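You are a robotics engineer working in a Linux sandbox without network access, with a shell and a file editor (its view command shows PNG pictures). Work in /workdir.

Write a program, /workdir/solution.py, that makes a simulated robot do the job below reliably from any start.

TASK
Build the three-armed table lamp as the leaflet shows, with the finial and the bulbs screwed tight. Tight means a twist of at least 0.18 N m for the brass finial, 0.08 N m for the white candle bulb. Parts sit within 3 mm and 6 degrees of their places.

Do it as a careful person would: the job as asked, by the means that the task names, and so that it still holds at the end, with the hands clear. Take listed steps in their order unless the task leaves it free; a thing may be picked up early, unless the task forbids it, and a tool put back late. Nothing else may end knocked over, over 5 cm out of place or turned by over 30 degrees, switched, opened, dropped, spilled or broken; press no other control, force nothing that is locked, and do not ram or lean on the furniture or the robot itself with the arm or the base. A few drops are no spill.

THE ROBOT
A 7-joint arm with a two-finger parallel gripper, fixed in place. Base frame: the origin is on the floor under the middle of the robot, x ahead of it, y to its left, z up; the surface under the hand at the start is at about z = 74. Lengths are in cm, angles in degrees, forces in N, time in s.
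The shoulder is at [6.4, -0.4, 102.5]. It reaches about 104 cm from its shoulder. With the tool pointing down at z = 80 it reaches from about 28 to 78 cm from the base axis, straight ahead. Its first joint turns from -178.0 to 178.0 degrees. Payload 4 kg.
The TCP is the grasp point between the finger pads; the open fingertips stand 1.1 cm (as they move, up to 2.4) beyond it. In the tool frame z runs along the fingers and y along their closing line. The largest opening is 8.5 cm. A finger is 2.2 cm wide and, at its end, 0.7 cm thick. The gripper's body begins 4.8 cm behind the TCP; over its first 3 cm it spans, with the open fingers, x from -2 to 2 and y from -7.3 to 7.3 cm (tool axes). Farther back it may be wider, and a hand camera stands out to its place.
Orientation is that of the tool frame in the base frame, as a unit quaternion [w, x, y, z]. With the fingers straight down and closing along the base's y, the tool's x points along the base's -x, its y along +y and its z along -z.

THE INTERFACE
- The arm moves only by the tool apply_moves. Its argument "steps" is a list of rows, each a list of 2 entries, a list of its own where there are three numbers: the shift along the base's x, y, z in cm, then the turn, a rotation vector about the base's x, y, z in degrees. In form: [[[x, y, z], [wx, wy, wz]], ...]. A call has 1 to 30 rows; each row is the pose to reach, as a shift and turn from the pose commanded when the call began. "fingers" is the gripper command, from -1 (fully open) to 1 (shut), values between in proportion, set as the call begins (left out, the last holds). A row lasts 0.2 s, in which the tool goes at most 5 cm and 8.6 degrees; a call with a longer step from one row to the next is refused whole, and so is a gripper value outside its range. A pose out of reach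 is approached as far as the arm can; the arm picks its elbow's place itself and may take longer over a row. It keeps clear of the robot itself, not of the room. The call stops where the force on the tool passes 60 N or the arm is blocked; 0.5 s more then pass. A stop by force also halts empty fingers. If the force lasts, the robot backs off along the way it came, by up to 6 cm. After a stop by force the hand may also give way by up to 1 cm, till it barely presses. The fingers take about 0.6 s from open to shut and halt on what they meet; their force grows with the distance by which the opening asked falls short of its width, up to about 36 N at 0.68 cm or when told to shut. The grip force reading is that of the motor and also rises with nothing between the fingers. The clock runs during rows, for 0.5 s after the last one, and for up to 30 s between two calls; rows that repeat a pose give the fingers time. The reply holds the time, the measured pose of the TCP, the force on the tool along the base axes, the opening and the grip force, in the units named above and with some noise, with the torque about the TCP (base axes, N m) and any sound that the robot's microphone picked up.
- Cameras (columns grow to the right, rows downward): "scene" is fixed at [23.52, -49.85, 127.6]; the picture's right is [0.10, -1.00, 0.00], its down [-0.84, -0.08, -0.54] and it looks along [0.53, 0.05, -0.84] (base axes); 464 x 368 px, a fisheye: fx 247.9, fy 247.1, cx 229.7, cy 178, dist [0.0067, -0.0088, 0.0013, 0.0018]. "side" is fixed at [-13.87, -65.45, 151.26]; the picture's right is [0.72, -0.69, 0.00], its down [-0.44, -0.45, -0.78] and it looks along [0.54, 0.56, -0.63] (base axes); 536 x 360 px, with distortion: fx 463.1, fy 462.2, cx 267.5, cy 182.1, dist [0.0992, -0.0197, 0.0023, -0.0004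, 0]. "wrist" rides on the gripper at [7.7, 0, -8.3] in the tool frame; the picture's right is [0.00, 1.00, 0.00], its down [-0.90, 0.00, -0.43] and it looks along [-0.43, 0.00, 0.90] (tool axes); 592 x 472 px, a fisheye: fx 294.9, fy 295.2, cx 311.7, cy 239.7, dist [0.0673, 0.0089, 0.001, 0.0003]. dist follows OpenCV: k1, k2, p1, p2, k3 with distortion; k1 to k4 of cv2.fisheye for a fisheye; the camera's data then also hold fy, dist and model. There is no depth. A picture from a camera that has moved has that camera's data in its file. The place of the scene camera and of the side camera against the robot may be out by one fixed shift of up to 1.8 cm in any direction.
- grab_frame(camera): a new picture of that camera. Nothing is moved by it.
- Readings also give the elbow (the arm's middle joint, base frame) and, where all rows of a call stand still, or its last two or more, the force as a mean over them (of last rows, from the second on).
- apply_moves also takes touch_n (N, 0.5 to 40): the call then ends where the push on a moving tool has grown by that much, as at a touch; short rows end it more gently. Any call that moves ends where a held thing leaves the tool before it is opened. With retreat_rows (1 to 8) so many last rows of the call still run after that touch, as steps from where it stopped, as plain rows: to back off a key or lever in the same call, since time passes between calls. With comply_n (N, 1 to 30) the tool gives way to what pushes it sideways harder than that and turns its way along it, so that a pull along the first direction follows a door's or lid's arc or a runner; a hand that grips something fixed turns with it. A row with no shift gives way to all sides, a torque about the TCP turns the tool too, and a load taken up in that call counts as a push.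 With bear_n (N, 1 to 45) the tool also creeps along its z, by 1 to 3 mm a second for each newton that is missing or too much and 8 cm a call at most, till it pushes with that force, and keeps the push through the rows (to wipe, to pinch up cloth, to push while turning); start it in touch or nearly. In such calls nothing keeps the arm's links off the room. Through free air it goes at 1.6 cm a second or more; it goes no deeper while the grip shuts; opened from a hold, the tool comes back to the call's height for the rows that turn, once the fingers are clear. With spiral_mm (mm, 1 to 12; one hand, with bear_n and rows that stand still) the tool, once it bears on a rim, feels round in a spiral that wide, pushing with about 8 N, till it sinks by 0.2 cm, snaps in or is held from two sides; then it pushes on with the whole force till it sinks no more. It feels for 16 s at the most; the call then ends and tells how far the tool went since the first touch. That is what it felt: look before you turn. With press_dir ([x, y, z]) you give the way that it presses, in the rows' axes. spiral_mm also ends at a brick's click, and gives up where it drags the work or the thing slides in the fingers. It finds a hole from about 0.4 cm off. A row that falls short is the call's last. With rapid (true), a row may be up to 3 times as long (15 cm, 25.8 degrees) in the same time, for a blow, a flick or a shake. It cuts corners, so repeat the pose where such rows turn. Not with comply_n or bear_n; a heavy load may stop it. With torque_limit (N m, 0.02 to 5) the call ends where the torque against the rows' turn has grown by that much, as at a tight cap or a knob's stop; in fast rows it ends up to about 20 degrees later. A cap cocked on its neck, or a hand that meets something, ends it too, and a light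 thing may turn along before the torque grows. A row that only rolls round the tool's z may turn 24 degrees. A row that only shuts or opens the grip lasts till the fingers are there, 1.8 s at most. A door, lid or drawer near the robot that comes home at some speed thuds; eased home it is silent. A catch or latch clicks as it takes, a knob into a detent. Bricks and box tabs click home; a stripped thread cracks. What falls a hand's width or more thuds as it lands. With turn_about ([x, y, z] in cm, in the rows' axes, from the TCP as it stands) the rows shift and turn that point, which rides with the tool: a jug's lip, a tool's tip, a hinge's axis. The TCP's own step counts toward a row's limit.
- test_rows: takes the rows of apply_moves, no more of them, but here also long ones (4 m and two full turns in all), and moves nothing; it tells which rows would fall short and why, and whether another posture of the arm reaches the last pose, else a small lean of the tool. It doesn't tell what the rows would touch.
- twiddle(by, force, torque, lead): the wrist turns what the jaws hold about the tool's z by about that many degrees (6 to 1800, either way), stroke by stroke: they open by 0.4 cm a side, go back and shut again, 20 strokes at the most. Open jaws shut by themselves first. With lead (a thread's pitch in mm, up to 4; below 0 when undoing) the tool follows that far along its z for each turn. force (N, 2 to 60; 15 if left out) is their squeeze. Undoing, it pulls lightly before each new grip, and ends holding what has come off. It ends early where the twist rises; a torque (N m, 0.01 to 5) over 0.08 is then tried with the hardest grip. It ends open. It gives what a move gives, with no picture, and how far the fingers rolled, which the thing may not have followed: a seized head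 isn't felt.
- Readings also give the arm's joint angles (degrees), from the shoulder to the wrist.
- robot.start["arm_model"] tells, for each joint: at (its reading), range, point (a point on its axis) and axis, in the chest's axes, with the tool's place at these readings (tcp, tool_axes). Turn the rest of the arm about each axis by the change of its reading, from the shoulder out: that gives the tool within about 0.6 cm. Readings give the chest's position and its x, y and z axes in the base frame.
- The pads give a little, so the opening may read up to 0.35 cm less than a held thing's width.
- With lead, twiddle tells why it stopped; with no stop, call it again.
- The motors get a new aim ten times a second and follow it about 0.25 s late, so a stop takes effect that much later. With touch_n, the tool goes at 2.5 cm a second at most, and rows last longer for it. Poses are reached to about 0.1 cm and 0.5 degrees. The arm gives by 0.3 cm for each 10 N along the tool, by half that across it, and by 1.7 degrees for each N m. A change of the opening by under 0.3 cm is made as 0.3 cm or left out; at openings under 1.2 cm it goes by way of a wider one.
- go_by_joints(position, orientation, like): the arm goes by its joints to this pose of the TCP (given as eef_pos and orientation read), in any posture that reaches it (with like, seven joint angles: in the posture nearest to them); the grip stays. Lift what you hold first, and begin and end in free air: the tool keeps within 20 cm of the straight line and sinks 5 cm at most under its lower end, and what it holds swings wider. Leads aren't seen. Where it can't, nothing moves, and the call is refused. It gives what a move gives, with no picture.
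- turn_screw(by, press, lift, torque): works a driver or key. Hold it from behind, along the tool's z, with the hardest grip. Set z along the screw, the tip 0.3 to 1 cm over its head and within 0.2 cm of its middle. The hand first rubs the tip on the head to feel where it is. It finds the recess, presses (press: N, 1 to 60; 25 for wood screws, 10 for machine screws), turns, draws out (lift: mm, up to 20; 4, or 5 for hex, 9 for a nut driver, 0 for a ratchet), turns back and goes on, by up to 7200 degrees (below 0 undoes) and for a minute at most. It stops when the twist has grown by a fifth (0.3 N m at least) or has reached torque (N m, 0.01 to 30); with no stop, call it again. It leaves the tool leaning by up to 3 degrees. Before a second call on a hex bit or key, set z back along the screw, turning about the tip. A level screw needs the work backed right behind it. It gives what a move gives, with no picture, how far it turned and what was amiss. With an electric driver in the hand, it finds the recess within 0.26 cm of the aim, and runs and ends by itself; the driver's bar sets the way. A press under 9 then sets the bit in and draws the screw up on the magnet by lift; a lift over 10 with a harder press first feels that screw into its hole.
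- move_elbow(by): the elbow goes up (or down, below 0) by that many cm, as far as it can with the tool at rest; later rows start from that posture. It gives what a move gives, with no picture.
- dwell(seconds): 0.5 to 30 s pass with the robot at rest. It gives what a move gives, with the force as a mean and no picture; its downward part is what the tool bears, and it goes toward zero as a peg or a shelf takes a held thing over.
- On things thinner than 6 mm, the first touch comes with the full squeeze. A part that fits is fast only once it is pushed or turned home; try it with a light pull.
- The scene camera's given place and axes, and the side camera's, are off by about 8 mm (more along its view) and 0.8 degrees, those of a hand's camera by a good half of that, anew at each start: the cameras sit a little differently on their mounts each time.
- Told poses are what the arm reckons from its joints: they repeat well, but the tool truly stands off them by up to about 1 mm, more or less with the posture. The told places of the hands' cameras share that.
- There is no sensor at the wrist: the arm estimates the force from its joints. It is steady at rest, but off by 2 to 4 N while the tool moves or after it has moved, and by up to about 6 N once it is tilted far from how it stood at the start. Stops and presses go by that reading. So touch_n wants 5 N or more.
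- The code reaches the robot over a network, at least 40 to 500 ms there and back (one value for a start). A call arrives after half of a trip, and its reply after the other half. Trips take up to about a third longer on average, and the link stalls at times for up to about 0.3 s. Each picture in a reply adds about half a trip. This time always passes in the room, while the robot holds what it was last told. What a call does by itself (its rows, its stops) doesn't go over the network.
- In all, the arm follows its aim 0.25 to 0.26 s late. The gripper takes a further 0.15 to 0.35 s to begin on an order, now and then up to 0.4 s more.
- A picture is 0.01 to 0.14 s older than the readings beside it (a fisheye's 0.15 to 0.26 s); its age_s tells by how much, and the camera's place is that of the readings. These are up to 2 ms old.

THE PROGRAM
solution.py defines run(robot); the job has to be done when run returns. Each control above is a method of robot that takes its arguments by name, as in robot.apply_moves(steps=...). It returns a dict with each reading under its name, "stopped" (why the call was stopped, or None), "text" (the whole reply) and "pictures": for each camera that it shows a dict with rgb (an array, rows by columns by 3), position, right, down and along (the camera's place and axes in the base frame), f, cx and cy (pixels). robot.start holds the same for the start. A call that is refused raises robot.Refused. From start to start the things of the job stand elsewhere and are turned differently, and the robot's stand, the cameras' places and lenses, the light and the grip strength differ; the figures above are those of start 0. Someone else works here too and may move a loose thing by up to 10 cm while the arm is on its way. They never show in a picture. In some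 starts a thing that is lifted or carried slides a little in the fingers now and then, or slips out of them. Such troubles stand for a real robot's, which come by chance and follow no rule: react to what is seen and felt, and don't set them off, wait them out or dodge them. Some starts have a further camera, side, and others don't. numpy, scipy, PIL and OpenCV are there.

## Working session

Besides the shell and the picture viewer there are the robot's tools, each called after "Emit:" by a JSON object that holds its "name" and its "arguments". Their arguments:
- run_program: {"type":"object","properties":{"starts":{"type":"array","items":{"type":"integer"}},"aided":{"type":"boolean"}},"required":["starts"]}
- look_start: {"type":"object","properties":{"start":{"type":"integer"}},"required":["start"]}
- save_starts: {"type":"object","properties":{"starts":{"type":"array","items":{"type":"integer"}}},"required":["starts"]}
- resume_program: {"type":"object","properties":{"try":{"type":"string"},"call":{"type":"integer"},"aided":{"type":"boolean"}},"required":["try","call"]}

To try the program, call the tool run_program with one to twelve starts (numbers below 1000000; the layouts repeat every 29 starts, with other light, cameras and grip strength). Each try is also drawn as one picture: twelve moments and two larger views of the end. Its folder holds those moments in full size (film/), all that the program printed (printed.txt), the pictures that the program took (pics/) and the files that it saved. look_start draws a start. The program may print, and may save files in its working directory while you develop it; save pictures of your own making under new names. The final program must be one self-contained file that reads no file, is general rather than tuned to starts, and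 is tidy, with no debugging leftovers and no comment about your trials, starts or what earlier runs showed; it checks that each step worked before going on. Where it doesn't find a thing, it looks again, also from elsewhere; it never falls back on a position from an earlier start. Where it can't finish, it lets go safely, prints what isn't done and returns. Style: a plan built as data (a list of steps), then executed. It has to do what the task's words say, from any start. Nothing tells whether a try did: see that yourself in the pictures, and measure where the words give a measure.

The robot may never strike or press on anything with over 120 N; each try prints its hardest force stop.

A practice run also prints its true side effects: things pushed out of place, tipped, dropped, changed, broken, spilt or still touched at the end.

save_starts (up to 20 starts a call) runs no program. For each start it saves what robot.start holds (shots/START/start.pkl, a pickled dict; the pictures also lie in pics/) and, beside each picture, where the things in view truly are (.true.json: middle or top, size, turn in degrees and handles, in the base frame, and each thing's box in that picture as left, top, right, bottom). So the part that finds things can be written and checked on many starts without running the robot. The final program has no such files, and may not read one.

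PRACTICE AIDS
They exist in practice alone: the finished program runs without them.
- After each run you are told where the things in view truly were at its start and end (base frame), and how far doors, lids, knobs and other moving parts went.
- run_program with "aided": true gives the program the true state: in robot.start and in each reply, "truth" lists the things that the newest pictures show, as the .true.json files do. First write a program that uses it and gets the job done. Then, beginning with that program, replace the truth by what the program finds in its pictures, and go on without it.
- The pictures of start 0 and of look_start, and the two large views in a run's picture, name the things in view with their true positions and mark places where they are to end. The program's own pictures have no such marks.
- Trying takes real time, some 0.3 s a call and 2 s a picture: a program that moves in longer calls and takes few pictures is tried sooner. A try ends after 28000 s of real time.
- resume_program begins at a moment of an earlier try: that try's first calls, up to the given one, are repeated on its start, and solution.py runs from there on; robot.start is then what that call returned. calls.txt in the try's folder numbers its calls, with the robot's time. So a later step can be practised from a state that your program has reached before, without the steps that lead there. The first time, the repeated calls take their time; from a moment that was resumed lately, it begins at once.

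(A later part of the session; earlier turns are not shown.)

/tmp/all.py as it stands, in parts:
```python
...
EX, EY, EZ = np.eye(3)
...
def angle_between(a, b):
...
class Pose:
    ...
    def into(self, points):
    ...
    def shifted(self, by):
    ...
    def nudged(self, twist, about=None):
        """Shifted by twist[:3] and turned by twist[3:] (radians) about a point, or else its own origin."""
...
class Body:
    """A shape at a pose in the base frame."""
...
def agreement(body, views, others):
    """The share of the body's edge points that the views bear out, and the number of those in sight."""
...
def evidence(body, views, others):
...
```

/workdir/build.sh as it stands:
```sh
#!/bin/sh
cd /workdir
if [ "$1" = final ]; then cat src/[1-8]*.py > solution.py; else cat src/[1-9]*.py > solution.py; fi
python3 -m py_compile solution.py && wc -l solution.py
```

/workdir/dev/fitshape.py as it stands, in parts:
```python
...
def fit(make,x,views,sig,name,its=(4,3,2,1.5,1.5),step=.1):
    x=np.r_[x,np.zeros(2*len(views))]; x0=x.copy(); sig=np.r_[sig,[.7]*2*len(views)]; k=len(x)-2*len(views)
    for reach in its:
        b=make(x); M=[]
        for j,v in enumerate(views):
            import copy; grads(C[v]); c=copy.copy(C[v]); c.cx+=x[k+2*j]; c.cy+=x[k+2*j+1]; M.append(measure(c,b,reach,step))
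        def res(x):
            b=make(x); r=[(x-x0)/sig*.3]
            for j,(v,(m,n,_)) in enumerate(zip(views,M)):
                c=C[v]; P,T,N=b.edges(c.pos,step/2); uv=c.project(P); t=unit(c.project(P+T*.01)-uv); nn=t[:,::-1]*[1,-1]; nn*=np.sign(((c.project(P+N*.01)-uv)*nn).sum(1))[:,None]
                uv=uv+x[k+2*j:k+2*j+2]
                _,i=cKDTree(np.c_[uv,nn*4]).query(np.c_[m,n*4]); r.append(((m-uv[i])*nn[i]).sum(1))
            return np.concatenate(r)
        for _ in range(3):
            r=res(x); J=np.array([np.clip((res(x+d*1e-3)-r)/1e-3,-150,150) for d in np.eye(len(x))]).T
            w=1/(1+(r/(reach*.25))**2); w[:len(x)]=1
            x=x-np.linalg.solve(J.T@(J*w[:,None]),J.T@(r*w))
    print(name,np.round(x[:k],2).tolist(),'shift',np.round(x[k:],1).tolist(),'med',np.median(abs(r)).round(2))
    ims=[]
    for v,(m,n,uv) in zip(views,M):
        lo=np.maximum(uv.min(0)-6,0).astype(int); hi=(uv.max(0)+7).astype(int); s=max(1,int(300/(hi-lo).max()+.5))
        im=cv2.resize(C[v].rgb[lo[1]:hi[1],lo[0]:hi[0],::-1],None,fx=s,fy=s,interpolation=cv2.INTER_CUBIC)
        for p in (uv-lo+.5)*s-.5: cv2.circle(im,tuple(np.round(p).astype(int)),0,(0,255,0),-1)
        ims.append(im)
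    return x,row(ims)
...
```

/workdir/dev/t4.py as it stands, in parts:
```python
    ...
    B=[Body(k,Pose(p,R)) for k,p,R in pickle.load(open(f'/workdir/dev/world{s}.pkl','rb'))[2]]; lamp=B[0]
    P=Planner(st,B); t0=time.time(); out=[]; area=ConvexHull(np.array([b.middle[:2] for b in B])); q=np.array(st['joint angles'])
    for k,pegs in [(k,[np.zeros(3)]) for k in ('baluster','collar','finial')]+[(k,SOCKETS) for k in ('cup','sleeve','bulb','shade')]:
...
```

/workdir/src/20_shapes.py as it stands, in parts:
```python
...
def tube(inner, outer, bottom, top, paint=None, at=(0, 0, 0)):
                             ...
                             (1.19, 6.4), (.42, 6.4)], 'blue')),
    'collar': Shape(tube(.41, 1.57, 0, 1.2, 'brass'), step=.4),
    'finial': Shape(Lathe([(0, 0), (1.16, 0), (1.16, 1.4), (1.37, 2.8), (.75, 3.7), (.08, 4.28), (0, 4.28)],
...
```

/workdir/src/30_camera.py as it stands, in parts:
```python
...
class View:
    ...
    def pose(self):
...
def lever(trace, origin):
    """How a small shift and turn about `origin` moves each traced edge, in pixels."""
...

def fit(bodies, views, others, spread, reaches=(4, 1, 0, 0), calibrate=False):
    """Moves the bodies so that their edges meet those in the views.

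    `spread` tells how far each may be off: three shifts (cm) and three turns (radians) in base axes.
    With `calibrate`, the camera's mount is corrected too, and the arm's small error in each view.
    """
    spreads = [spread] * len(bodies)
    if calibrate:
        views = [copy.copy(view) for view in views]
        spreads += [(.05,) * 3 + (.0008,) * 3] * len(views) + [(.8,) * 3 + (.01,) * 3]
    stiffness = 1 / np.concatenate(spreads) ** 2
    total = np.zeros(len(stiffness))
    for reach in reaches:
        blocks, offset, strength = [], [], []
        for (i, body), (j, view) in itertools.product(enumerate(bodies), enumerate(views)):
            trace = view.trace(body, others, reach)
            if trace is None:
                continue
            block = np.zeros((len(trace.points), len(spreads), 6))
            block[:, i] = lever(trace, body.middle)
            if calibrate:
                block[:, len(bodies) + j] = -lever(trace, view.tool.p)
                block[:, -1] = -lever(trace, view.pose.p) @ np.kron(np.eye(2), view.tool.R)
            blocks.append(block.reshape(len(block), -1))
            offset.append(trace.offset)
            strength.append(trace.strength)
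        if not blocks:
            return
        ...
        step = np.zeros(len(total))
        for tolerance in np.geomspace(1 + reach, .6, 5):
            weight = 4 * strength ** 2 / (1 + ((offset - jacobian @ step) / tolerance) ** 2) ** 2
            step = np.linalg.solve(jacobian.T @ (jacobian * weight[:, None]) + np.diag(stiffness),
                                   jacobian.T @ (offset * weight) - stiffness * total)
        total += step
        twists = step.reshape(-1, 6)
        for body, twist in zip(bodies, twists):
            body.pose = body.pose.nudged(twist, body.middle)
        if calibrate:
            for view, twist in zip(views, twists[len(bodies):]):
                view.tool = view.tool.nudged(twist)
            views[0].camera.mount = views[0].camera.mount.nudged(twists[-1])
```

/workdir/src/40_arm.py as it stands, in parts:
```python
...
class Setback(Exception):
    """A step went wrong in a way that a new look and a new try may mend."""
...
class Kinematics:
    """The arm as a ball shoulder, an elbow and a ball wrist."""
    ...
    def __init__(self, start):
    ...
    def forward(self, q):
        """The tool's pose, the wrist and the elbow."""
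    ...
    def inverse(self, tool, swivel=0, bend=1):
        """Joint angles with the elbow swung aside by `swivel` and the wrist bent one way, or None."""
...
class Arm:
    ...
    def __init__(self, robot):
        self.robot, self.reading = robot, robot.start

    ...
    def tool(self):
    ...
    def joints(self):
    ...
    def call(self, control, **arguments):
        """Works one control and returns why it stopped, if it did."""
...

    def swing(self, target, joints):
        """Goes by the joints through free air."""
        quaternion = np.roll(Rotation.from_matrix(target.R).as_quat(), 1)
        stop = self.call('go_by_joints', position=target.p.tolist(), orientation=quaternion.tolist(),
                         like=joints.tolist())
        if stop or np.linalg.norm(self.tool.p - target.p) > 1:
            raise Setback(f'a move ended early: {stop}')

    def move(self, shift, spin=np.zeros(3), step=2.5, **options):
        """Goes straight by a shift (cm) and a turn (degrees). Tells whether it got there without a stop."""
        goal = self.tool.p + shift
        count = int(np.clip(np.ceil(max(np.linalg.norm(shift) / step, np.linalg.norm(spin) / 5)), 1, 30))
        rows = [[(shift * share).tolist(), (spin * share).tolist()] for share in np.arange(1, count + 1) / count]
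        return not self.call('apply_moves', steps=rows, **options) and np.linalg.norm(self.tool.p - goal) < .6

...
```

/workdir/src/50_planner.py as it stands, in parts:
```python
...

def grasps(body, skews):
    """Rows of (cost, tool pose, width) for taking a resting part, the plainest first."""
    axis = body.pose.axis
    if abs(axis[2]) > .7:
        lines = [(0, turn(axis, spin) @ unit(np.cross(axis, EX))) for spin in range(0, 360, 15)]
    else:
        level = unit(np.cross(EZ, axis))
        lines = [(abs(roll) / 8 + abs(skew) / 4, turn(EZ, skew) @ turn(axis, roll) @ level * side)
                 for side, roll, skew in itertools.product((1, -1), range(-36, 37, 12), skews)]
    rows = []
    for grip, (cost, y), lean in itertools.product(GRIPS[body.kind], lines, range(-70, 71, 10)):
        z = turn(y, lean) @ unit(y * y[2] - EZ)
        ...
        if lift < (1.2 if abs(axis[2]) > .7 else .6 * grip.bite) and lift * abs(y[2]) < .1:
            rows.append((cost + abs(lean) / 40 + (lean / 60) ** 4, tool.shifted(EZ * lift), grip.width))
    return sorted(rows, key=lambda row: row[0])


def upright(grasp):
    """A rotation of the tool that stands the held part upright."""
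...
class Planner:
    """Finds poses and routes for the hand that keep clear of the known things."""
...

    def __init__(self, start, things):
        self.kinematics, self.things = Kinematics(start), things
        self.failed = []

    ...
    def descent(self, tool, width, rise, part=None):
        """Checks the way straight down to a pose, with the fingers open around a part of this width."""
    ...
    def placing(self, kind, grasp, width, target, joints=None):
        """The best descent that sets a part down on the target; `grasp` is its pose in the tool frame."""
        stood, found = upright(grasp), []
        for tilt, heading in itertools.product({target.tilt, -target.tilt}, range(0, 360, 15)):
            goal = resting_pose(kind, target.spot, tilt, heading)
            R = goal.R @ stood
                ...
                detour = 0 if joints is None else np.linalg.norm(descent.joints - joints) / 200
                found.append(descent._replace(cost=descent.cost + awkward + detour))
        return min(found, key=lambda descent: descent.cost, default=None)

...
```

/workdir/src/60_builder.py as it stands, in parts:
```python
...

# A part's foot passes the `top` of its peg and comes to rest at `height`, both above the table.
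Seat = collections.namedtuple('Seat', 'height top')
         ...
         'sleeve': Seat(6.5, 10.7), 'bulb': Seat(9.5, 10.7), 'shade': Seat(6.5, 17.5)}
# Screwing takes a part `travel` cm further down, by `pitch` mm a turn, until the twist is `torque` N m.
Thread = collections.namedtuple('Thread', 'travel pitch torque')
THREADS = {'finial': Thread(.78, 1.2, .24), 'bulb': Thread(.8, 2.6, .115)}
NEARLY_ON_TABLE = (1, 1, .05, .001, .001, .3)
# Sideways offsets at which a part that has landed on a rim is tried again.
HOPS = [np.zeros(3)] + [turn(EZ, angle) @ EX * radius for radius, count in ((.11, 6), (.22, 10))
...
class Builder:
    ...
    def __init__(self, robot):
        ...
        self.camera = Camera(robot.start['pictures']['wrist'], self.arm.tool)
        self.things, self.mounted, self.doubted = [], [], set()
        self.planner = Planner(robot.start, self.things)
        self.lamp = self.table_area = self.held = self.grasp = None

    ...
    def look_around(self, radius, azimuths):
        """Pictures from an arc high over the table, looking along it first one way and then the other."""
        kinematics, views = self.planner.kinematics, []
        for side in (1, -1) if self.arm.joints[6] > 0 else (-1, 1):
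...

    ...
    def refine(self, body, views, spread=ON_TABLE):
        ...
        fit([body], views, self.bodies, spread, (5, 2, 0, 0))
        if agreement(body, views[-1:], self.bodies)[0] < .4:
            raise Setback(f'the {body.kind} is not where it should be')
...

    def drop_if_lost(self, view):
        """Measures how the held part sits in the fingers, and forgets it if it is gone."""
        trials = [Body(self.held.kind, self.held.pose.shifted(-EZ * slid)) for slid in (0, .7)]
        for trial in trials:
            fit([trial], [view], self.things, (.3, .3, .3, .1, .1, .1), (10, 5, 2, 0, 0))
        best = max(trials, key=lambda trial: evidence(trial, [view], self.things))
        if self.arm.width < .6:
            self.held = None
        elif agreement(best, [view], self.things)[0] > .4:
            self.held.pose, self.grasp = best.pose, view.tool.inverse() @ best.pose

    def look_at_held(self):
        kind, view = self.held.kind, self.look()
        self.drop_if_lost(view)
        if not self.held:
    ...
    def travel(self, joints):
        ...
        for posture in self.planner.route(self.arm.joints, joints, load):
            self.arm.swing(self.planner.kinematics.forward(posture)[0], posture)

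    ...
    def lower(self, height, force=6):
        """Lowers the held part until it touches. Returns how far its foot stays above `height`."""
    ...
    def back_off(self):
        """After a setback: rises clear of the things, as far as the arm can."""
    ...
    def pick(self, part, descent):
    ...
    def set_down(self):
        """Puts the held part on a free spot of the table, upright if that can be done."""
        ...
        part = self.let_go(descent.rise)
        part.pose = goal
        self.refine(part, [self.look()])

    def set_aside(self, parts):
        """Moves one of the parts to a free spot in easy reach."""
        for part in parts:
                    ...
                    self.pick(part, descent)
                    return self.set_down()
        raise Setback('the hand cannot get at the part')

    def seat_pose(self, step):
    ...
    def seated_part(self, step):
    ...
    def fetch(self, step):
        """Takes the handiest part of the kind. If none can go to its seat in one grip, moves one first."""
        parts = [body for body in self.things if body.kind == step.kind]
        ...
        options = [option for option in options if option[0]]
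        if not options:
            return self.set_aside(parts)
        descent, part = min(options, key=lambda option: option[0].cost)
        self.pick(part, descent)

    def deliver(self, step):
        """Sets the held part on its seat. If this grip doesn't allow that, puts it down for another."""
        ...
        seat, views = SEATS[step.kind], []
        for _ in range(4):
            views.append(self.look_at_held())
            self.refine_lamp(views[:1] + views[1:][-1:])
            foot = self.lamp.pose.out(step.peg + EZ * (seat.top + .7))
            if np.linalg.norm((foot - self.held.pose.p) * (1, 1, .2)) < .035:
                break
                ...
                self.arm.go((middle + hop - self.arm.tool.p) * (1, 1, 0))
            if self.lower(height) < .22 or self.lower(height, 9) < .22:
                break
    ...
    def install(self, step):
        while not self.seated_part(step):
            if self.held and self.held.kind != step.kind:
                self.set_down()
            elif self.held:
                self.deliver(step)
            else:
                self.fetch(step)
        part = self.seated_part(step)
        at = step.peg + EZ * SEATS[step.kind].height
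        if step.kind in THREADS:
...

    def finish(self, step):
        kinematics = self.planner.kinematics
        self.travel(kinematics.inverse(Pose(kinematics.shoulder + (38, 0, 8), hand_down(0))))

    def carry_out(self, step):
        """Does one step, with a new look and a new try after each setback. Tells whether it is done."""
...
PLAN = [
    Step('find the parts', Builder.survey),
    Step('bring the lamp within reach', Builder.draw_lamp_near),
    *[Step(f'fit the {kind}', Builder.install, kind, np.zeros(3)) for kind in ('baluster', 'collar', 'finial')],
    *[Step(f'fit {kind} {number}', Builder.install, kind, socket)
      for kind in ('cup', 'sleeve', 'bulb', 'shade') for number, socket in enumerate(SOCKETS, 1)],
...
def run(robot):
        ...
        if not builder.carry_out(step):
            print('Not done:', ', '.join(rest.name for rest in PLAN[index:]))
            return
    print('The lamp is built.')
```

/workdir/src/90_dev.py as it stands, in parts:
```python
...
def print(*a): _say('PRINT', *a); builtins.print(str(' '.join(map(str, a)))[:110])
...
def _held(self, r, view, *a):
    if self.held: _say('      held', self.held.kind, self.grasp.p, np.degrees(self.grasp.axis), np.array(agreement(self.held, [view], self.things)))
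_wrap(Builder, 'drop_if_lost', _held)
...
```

```bash
cd /workdir && python3 - <<'E'
import re
def sub(f,a,b,n=1):
    s=open(f).read(); assert s.count(a)>=1,(f,a); open(f,'w').write(s.replace(a,b) if n==0 else s.replace(a,b,n))
f='src/30_camera.py'
sub(f,"def fit(bodies, views, others, spread, reaches=(4, 1, 0, 0), calibrate=False):","def fit(bodies, views, others, spread, reaches=(4, 1, 0, 0), axes=np.eye(3), calibrate=False):")
sub(f,"three turns (radians) in base axes.","three turns (radians) along `axes`.")
sub(f,"    spreads = [spread] * len(bodies)\n","    spreads, axes = [spread] * len(bodies), np.kron(np.eye(2), axes)\n")
sub(f,"block[:, i] = lever(trace, body.middle)","block[:, i] = lever(trace, body.middle) @ axes")
sub(f,"body.pose = body.pose.nudged(twist, body.middle)","body.pose = body.pose.nudged(axes @ twist, body.middle)")
f='src/20_shapes.py'
sub(f,"tube(.41, 1.57, 0, 1.2, 'brass')","tube(.41, 1.51, 0, 1.2, 'brass')")
f='src/40_arm.py'
s=open(f).read()
a=s.index('    def swing(self'); b=s.index('    def move(self')
s=s[:a]+'''    def swing(self, joints, halvings=4):
        """Goes by the joints through free air, in shorter legs where a long one is refused."""
        target = self.kinematics.forward(joints)[0]
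        quaternion = np.roll(Rotation.from_matrix(target.R).as_quat(), 1)
        try:
            stop = self.call('go_by_joints', position=target.p.tolist(), orientation=quaternion.tolist(),
                             like=joints.tolist())
        except Setback:
            if not halvings:
                raise
            self.swing((self.joints + joints) / 2, halvings - 1)
            return self.swing(joints, halvings - 1)
        if stop or np.linalg.norm(self.tool.p - target.p) > 1:
            raise Setback(f'a move ended early: {stop}')

'''+s[b:]
s=s.replace("self.robot, self.reading = robot, robot.start","self.robot, self.reading, self.kinematics = robot, robot.start, Kinematics(robot.start)")
open(f,'w').write(s)
f='src/50_planner.py'
sub(f,"""    def __init__(self, start, things):
        self.kinematics, self.things = Kinematics(start), things""","""    def __init__(self, kinematics, things):
        self.kinematics, self.things = kinematics, things""")
sub(f,"def grasps(body, skews):","def lean_cost(degrees):\n    return abs(degrees) / 40 + (degrees / 60) ** 4\n\n\ndef grasps(body, skews):")
sub(f,"cost + abs(lean) / 40 + (lean / 60) ** 4","cost + lean_cost(lean)")
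sub(f,"descent.cost + awkward + detour))","descent.cost + awkward + detour + lean))")
sub(f,"        stood, found = upright(grasp), []\n","        stood, found = upright(grasp), []\n")
sub(f,"                found.append(descent._replace(cost=descent.cost + awkward","                lean = lean_cost(angle_between(descent.tool.axis, -EZ))\n                found.append(descent._replace(cost=descent.cost + awkward")
f='src/60_builder.py'
sub(f,"Planner(robot.start, self.things)","Planner(self.arm.kinematics, self.things)")
sub(f,"self.arm.swing(self.planner.kinematics.forward(posture)[0], posture)","self.arm.swing(posture)")
sub(f,"self.planner.kinematics","self.arm.kinematics",0)
s=open(f).read()
a=s.index("# A part's foot passes"); b=s.index('# Screwing takes')
s=s[:a]+'''# A part's foot passes the `top` of its peg and comes to rest at `height` above the table, give or take `slack`.
Seat = collections.namedtuple('Seat', 'height slack top')
SEATS = {'baluster': Seat(5.5, .6, 14.4), 'collar': Seat(11.9, .6, 14.4), 'finial': Seat(13.85, .28, 14.4),
         'cup': Seat(6.05, .45, 10.7), 'sleeve': Seat(6.5, .45, 10.7), 'bulb': Seat(9.5, .55, 10.7),
         'shade': Seat(6.5, .45, 17.5)}
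'''+s[b:]
a=s.index("    def drop_if_lost"); b=s.index('    def look_at_held')
s=s[:a]+'''    def drop_if_lost(self, view):
        """Forgets the held part if it is gone, and takes note if it has clearly slid in the fingers."""
        if self.arm.width < .6:
            self.held = None
            return
        trials = [Body(self.held.kind, self.held.pose.shifted(-EZ * slid)) for slid in (0, .7)]
        for trial in trials:
            fit([trial], [view], self.things, BETWEEN_PADS, (10, 5, 2, 0, 0), view.tool.R)
        best = max(trials, key=lambda trial: evidence(trial, [view], self.things))
        if agreement(best, [view], self.things)[0] > max(.4, agreement(self.held, [view], self.things)[0] + .25):
            self.held.pose, self.grasp = best.pose, view.tool.inverse() @ best.pose
        return best

'''+s[b:]
s=s.replace("NEARLY_ON_TABLE = (1, 1, .05, .001, .001, .3)\n","NEARLY_ON_TABLE = (1, 1, .02, .001, .001, .3)\nBETWEEN_PADS = (.3, .01, .3, .002, .1, .002)\n")
s=s.replace("""        for _ in range(4):
            views.append(self.look_at_held())""","""        for _ in range(3):
            views.append(self.look_at_held())""").replace("(1, 1, .2)) < .035","(1, 1, .2)) < .045")
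s=s.replace("if self.lower(height) < .22 or self.lower(height, 9) < .22:","if self.lower(height) < seat.slack or self.lower(height, 9) < seat.slack:")
s=s.replace("if agreement(body, views[-1:], self.bodies)[0] < .4:","if agreement(body, views[-1:], self.bodies)[0] < .33:")
s=s.replace("""        while not self.seated_part(step):
            if self.held and self.held.kind != step.kind:
                self.set_down()
            elif self.held:
                self.deliver(step)
            else:
                self.fetch(step)
        part = self.seated_part(step)
""","""        for _ in range(8):
            part = self.seated_part(step)
            if part:
                break
            if not self.held:
                self.fetch(step)
            elif self.held.kind == step.kind:
                self.deliver(step)
            else:
                self.set_down()
        else:
            raise Setback(f'no grip brings the {step.kind} to its seat')
""")
open(f,'w').write(s)
f='src/90_dev.py'
sub(f,"np.array(agreement(self.held, [view], self.things)))","np.array(agreement(self.held, [view], self.things)), 'free', view.tool.into(r.pose.p) - self.grasp.p, np.degrees(r.pose.axis @ view.tool.R - self.grasp.axis), round(agreement(r, [view], self.things)[0], 2))")
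sub('dev/t4.py',"Planner(st,B)","Planner(Kinematics(st),B)")
E
./build.sh; (python3 dev/t4.py 0 1 2 3 4 5 > /tmp/a.txt & python3 dev/t4.py 6 7 8 9 10 11 > /tmp/b.txt; wait; cat /tmp/a.txt /tmp/b.txt)
```

```text
1414 solution.py
0 ba0.6/0/0/23 co1.1/10/-10/22 fi3.6/40/42/23 cu0.0/0/-0/24 cu0.2/0/0/42 cu0.3/0/0/42 sl1.0/0/0/12 sl1.2/0/0/12 sl1.7/10/10/14 bu4.1/40/-57/42 bu5.4/30/66/32 bu13.3/0/96/46 sh0.0/0/0/63 sh0.6/0/0/24 sh0.7/10/10/13 35
1 ba0.5/0/-0/22 co1.2/10/10/33 fi4.8/30/-54/33 cu0.0/0/0/32 cu0.1/0/-0/13 cu0.7/0/-0/43 sl0.9/0/-0/14 sl0.9/0/0/42 sl0.9/0/0/14 bu4.8/50/-49/23 bu8.5/10/-87/34 BULB staged 97 0.3/0 skew 0 sh0.0/0/-0/42 sh0.0/0/0/13 sh0.4/0/0/24 31
2 ba0.5/0/0/12 co0.6/0/0/22 fi5.1/10/74/26 cu0.1/0/0/53 cu0.3/0/0/13 cu0.5/0/0/34 sl0.9/0/0/13 sl0.9/0/-0/42 sl1.8/10/-10/14 bu5.4/40/57/24 bu4.3/40/57/32 BULB staged 97 0.9/10 skew 0 sh0.0/0/-0/42 sh0.0/0/0/14 sh0.0/0/0/12 34
3 ba0.6/0/0/22 co0.7/0/-0/22 fi4.0/20/63/23 cu0.1/0/-0/22 cu0.1/0/-0/13 cu0.4/0/-0/43 sl0.9/0/0/33 sl0.9/0/0/43 sl0.9/0/-0/22 bu4.6/50/-45/44 bu4.9/30/-63/43 bu5.1/50/-47/65 sh0.0/0/0/42 sh0.0/0/-0/13 sh0.0/0/0/23 28
4 ba0.5/0/0/22 co0.6/0/0/22 fi5.9/10/73/33 cu0.0/0/-0/34 cu0.2/0/-0/42 cu0.4/0/-0/12 sl0.9/0/-0/42 sl2.8/20/20/23 sl5.0/40/40/24 bu4.1/40/-56/33 BULB staged 97 1.8/12 skew 0 BULB staged 97 4.7/36 skew 0 sh0.2/0/-0/43 sh0.5/10/10/22 sh1.0/20/20/13 22
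5 ba0.5/0/-0/22 co1.0/0/-0/22 fi3.4/40/-42/33 cu0.2/0/0/12 cu0.1/0/0/44 cu1.9/20/20/53 sl1.0/0/0/14 sl1.0/0/-0/32 sl1.2/0/0/13 bu4.1/50/-46/33 bu4.4/40/-55/43 bu4.3/40/57/33 sh0.0/0/0/23 sh0.0/0/0/12 sh0.5/10/10/23 36
6 ba0.5/0/-0/22 co1.1/10/10/22 fi5.1/10/74/33 cu0.1/0/-0/33 cu0.2/0/-0/42 cu0.1/0/0/42 sl0.9/0/-0/32 sl0.9/0/0/12 sl1.0/0/0/23 bu4.4/30/64/35 bu5.9/20/76/62 bu12.1/12/98/37 sh0.0/0/-0/62 sh0.5/10/10/12 sh0.0/0/-0/12 27
7 ba0.5/0/-0/22 co0.6/0/0/33 fi8.1/0/82/27 cu0.3/0/0/64 cu0.1/0/0/42 cu1.3/20/20/34 sl1.2/0/-0/25 sl1.2/0/-0/33 sl1.7/10/10/32 bu4.0/40/55/34 bu4.3/40/57/54 BULB staged 97 2.7/32 skew 0 sh0.7/10/10/53 sh0.0/0/0/22 sh0.8/10/10/24 29
8 ba0.5/0/-0/12 co0.6/0/-0/22 fi4.8/10/73/25 cu0.0/0/0/43 cu0.2/0/-0/42 cu0.6/10/10/13 sl0.9/0/0/12 sl1.0/0/-0/13 sl1.9/10/-10/43 bu4.3/40/-56/54 bu6.2/30/66/43 bu11.4/0/98/47 sh0.0/0/-0/62 sh0.6/10/10/12 sh1.0/10/10/13 33
9 ba1.0/10/10/23 co0.7/0/-0/22 fi8.3/10/91/36 cu0.1/0/-0/63 cu0.2/0/-0/32 cu1.5/20/20/15 sl0.9/0/0/32 sl0.9/0/0/13 sl0.9/0/0/13 bu6.6/20/75/46 bu7.7/20/-75/74 BULB staged 97 3.4/24 skew 0 sh0.0/0/0/32 sh0.0/0/-0/23 sh0.0/0/0/12 31
10 ba1.5/20/20/23 co0.7/0/-0/22 fi3.7/20/-63/23 cu0.0/0/-0/22 cu0.1/0/0/12 cu0.7/0/-0/42 sl0.9/0/-0/14 sl0.9/0/0/32 sl3.0/20/20/22 bu4.0/40/-55/23 bu4.3/40/54/36 bu8.5/10/87/53 sh0.0/0/-0/32 sh0.0/0/-0/23 sh1.0/20/20/12 29
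11 ba0.5/0/0/22 co0.7/0/0/33 fi3.7/20/-62/23 cu0.0/0/-0/23 cu0.2/0/-0/32 cu1.3/20/20/14 sl0.9/0/0/13 sl0.9/0/0/13 sl1.1/0/0/42 bu4.5/40/57/32 bu9.1/10/87/45 bu10.9/0/100/77 sh0.5/10/10/64 sh0.7/10/10/12 sh2.5/30/30/13 33
```

```bash
cd /workdir && python3 - <<'E'
f='src/60_builder.py'
s=open(f).read()
def sub(a,b):
    global s
    assert a in s,a
    s=s.replace(a,b,1)
sub('''        """Moves one of the parts to a free spot in easy reach."""''','''        """Moves one of the parts to a free spot in easy reach. Tells whether the hand could get at one."""''')
sub("""                    return self.set_down()
        raise Setback('the hand cannot get at the part')
""","""                    self.set_down()
                    return True
        return False
""")
sub("""        if not options:
            return self.set_aside(parts)
        descent, part = min(options, key=lambda option: option[0].cost)
        self.pick(part, descent)
""","""        descent, part = min(options, key=lambda option: option[0].cost, default=(None, None))
        if (not descent or descent.cost > AWKWARD and part not in self.put_down) and self.set_aside(parts):
            return
        if not descent:
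            raise Setback(f'the hand cannot get at the {step.kind}')
        self.pick(part, descent)
""")
sub("If none can go to its seat in one grip, moves one first.","If none goes to its seat easily in one grip, moves one first.")
sub("self.things, self.mounted, self.doubted = [], [], set()","self.things, self.mounted, self.doubted, self.put_down = [], [], set(), set()")
sub("        part.pose = goal\n","        part.pose = goal\n        self.put_down.add(part)\n")
sub("BETWEEN_PADS =","AWKWARD = 7\nBETWEEN_PADS =")
sub("""    def finish(self, step):
""","""    def finish(self, step):
        if self.held:
            self.set_down()
""")
sub("""            print('Not done:', ', '.join(rest.name for rest in PLAN[index:]))
""","""            builder.back_off()
            builder.carry_out(PLAN[-1])
            print('Not done:', ', '.join(rest.name for rest in PLAN[index:]))
""")
open(f,'w').write(s)
E
./build.sh
```

```text
1423 solution.py
```

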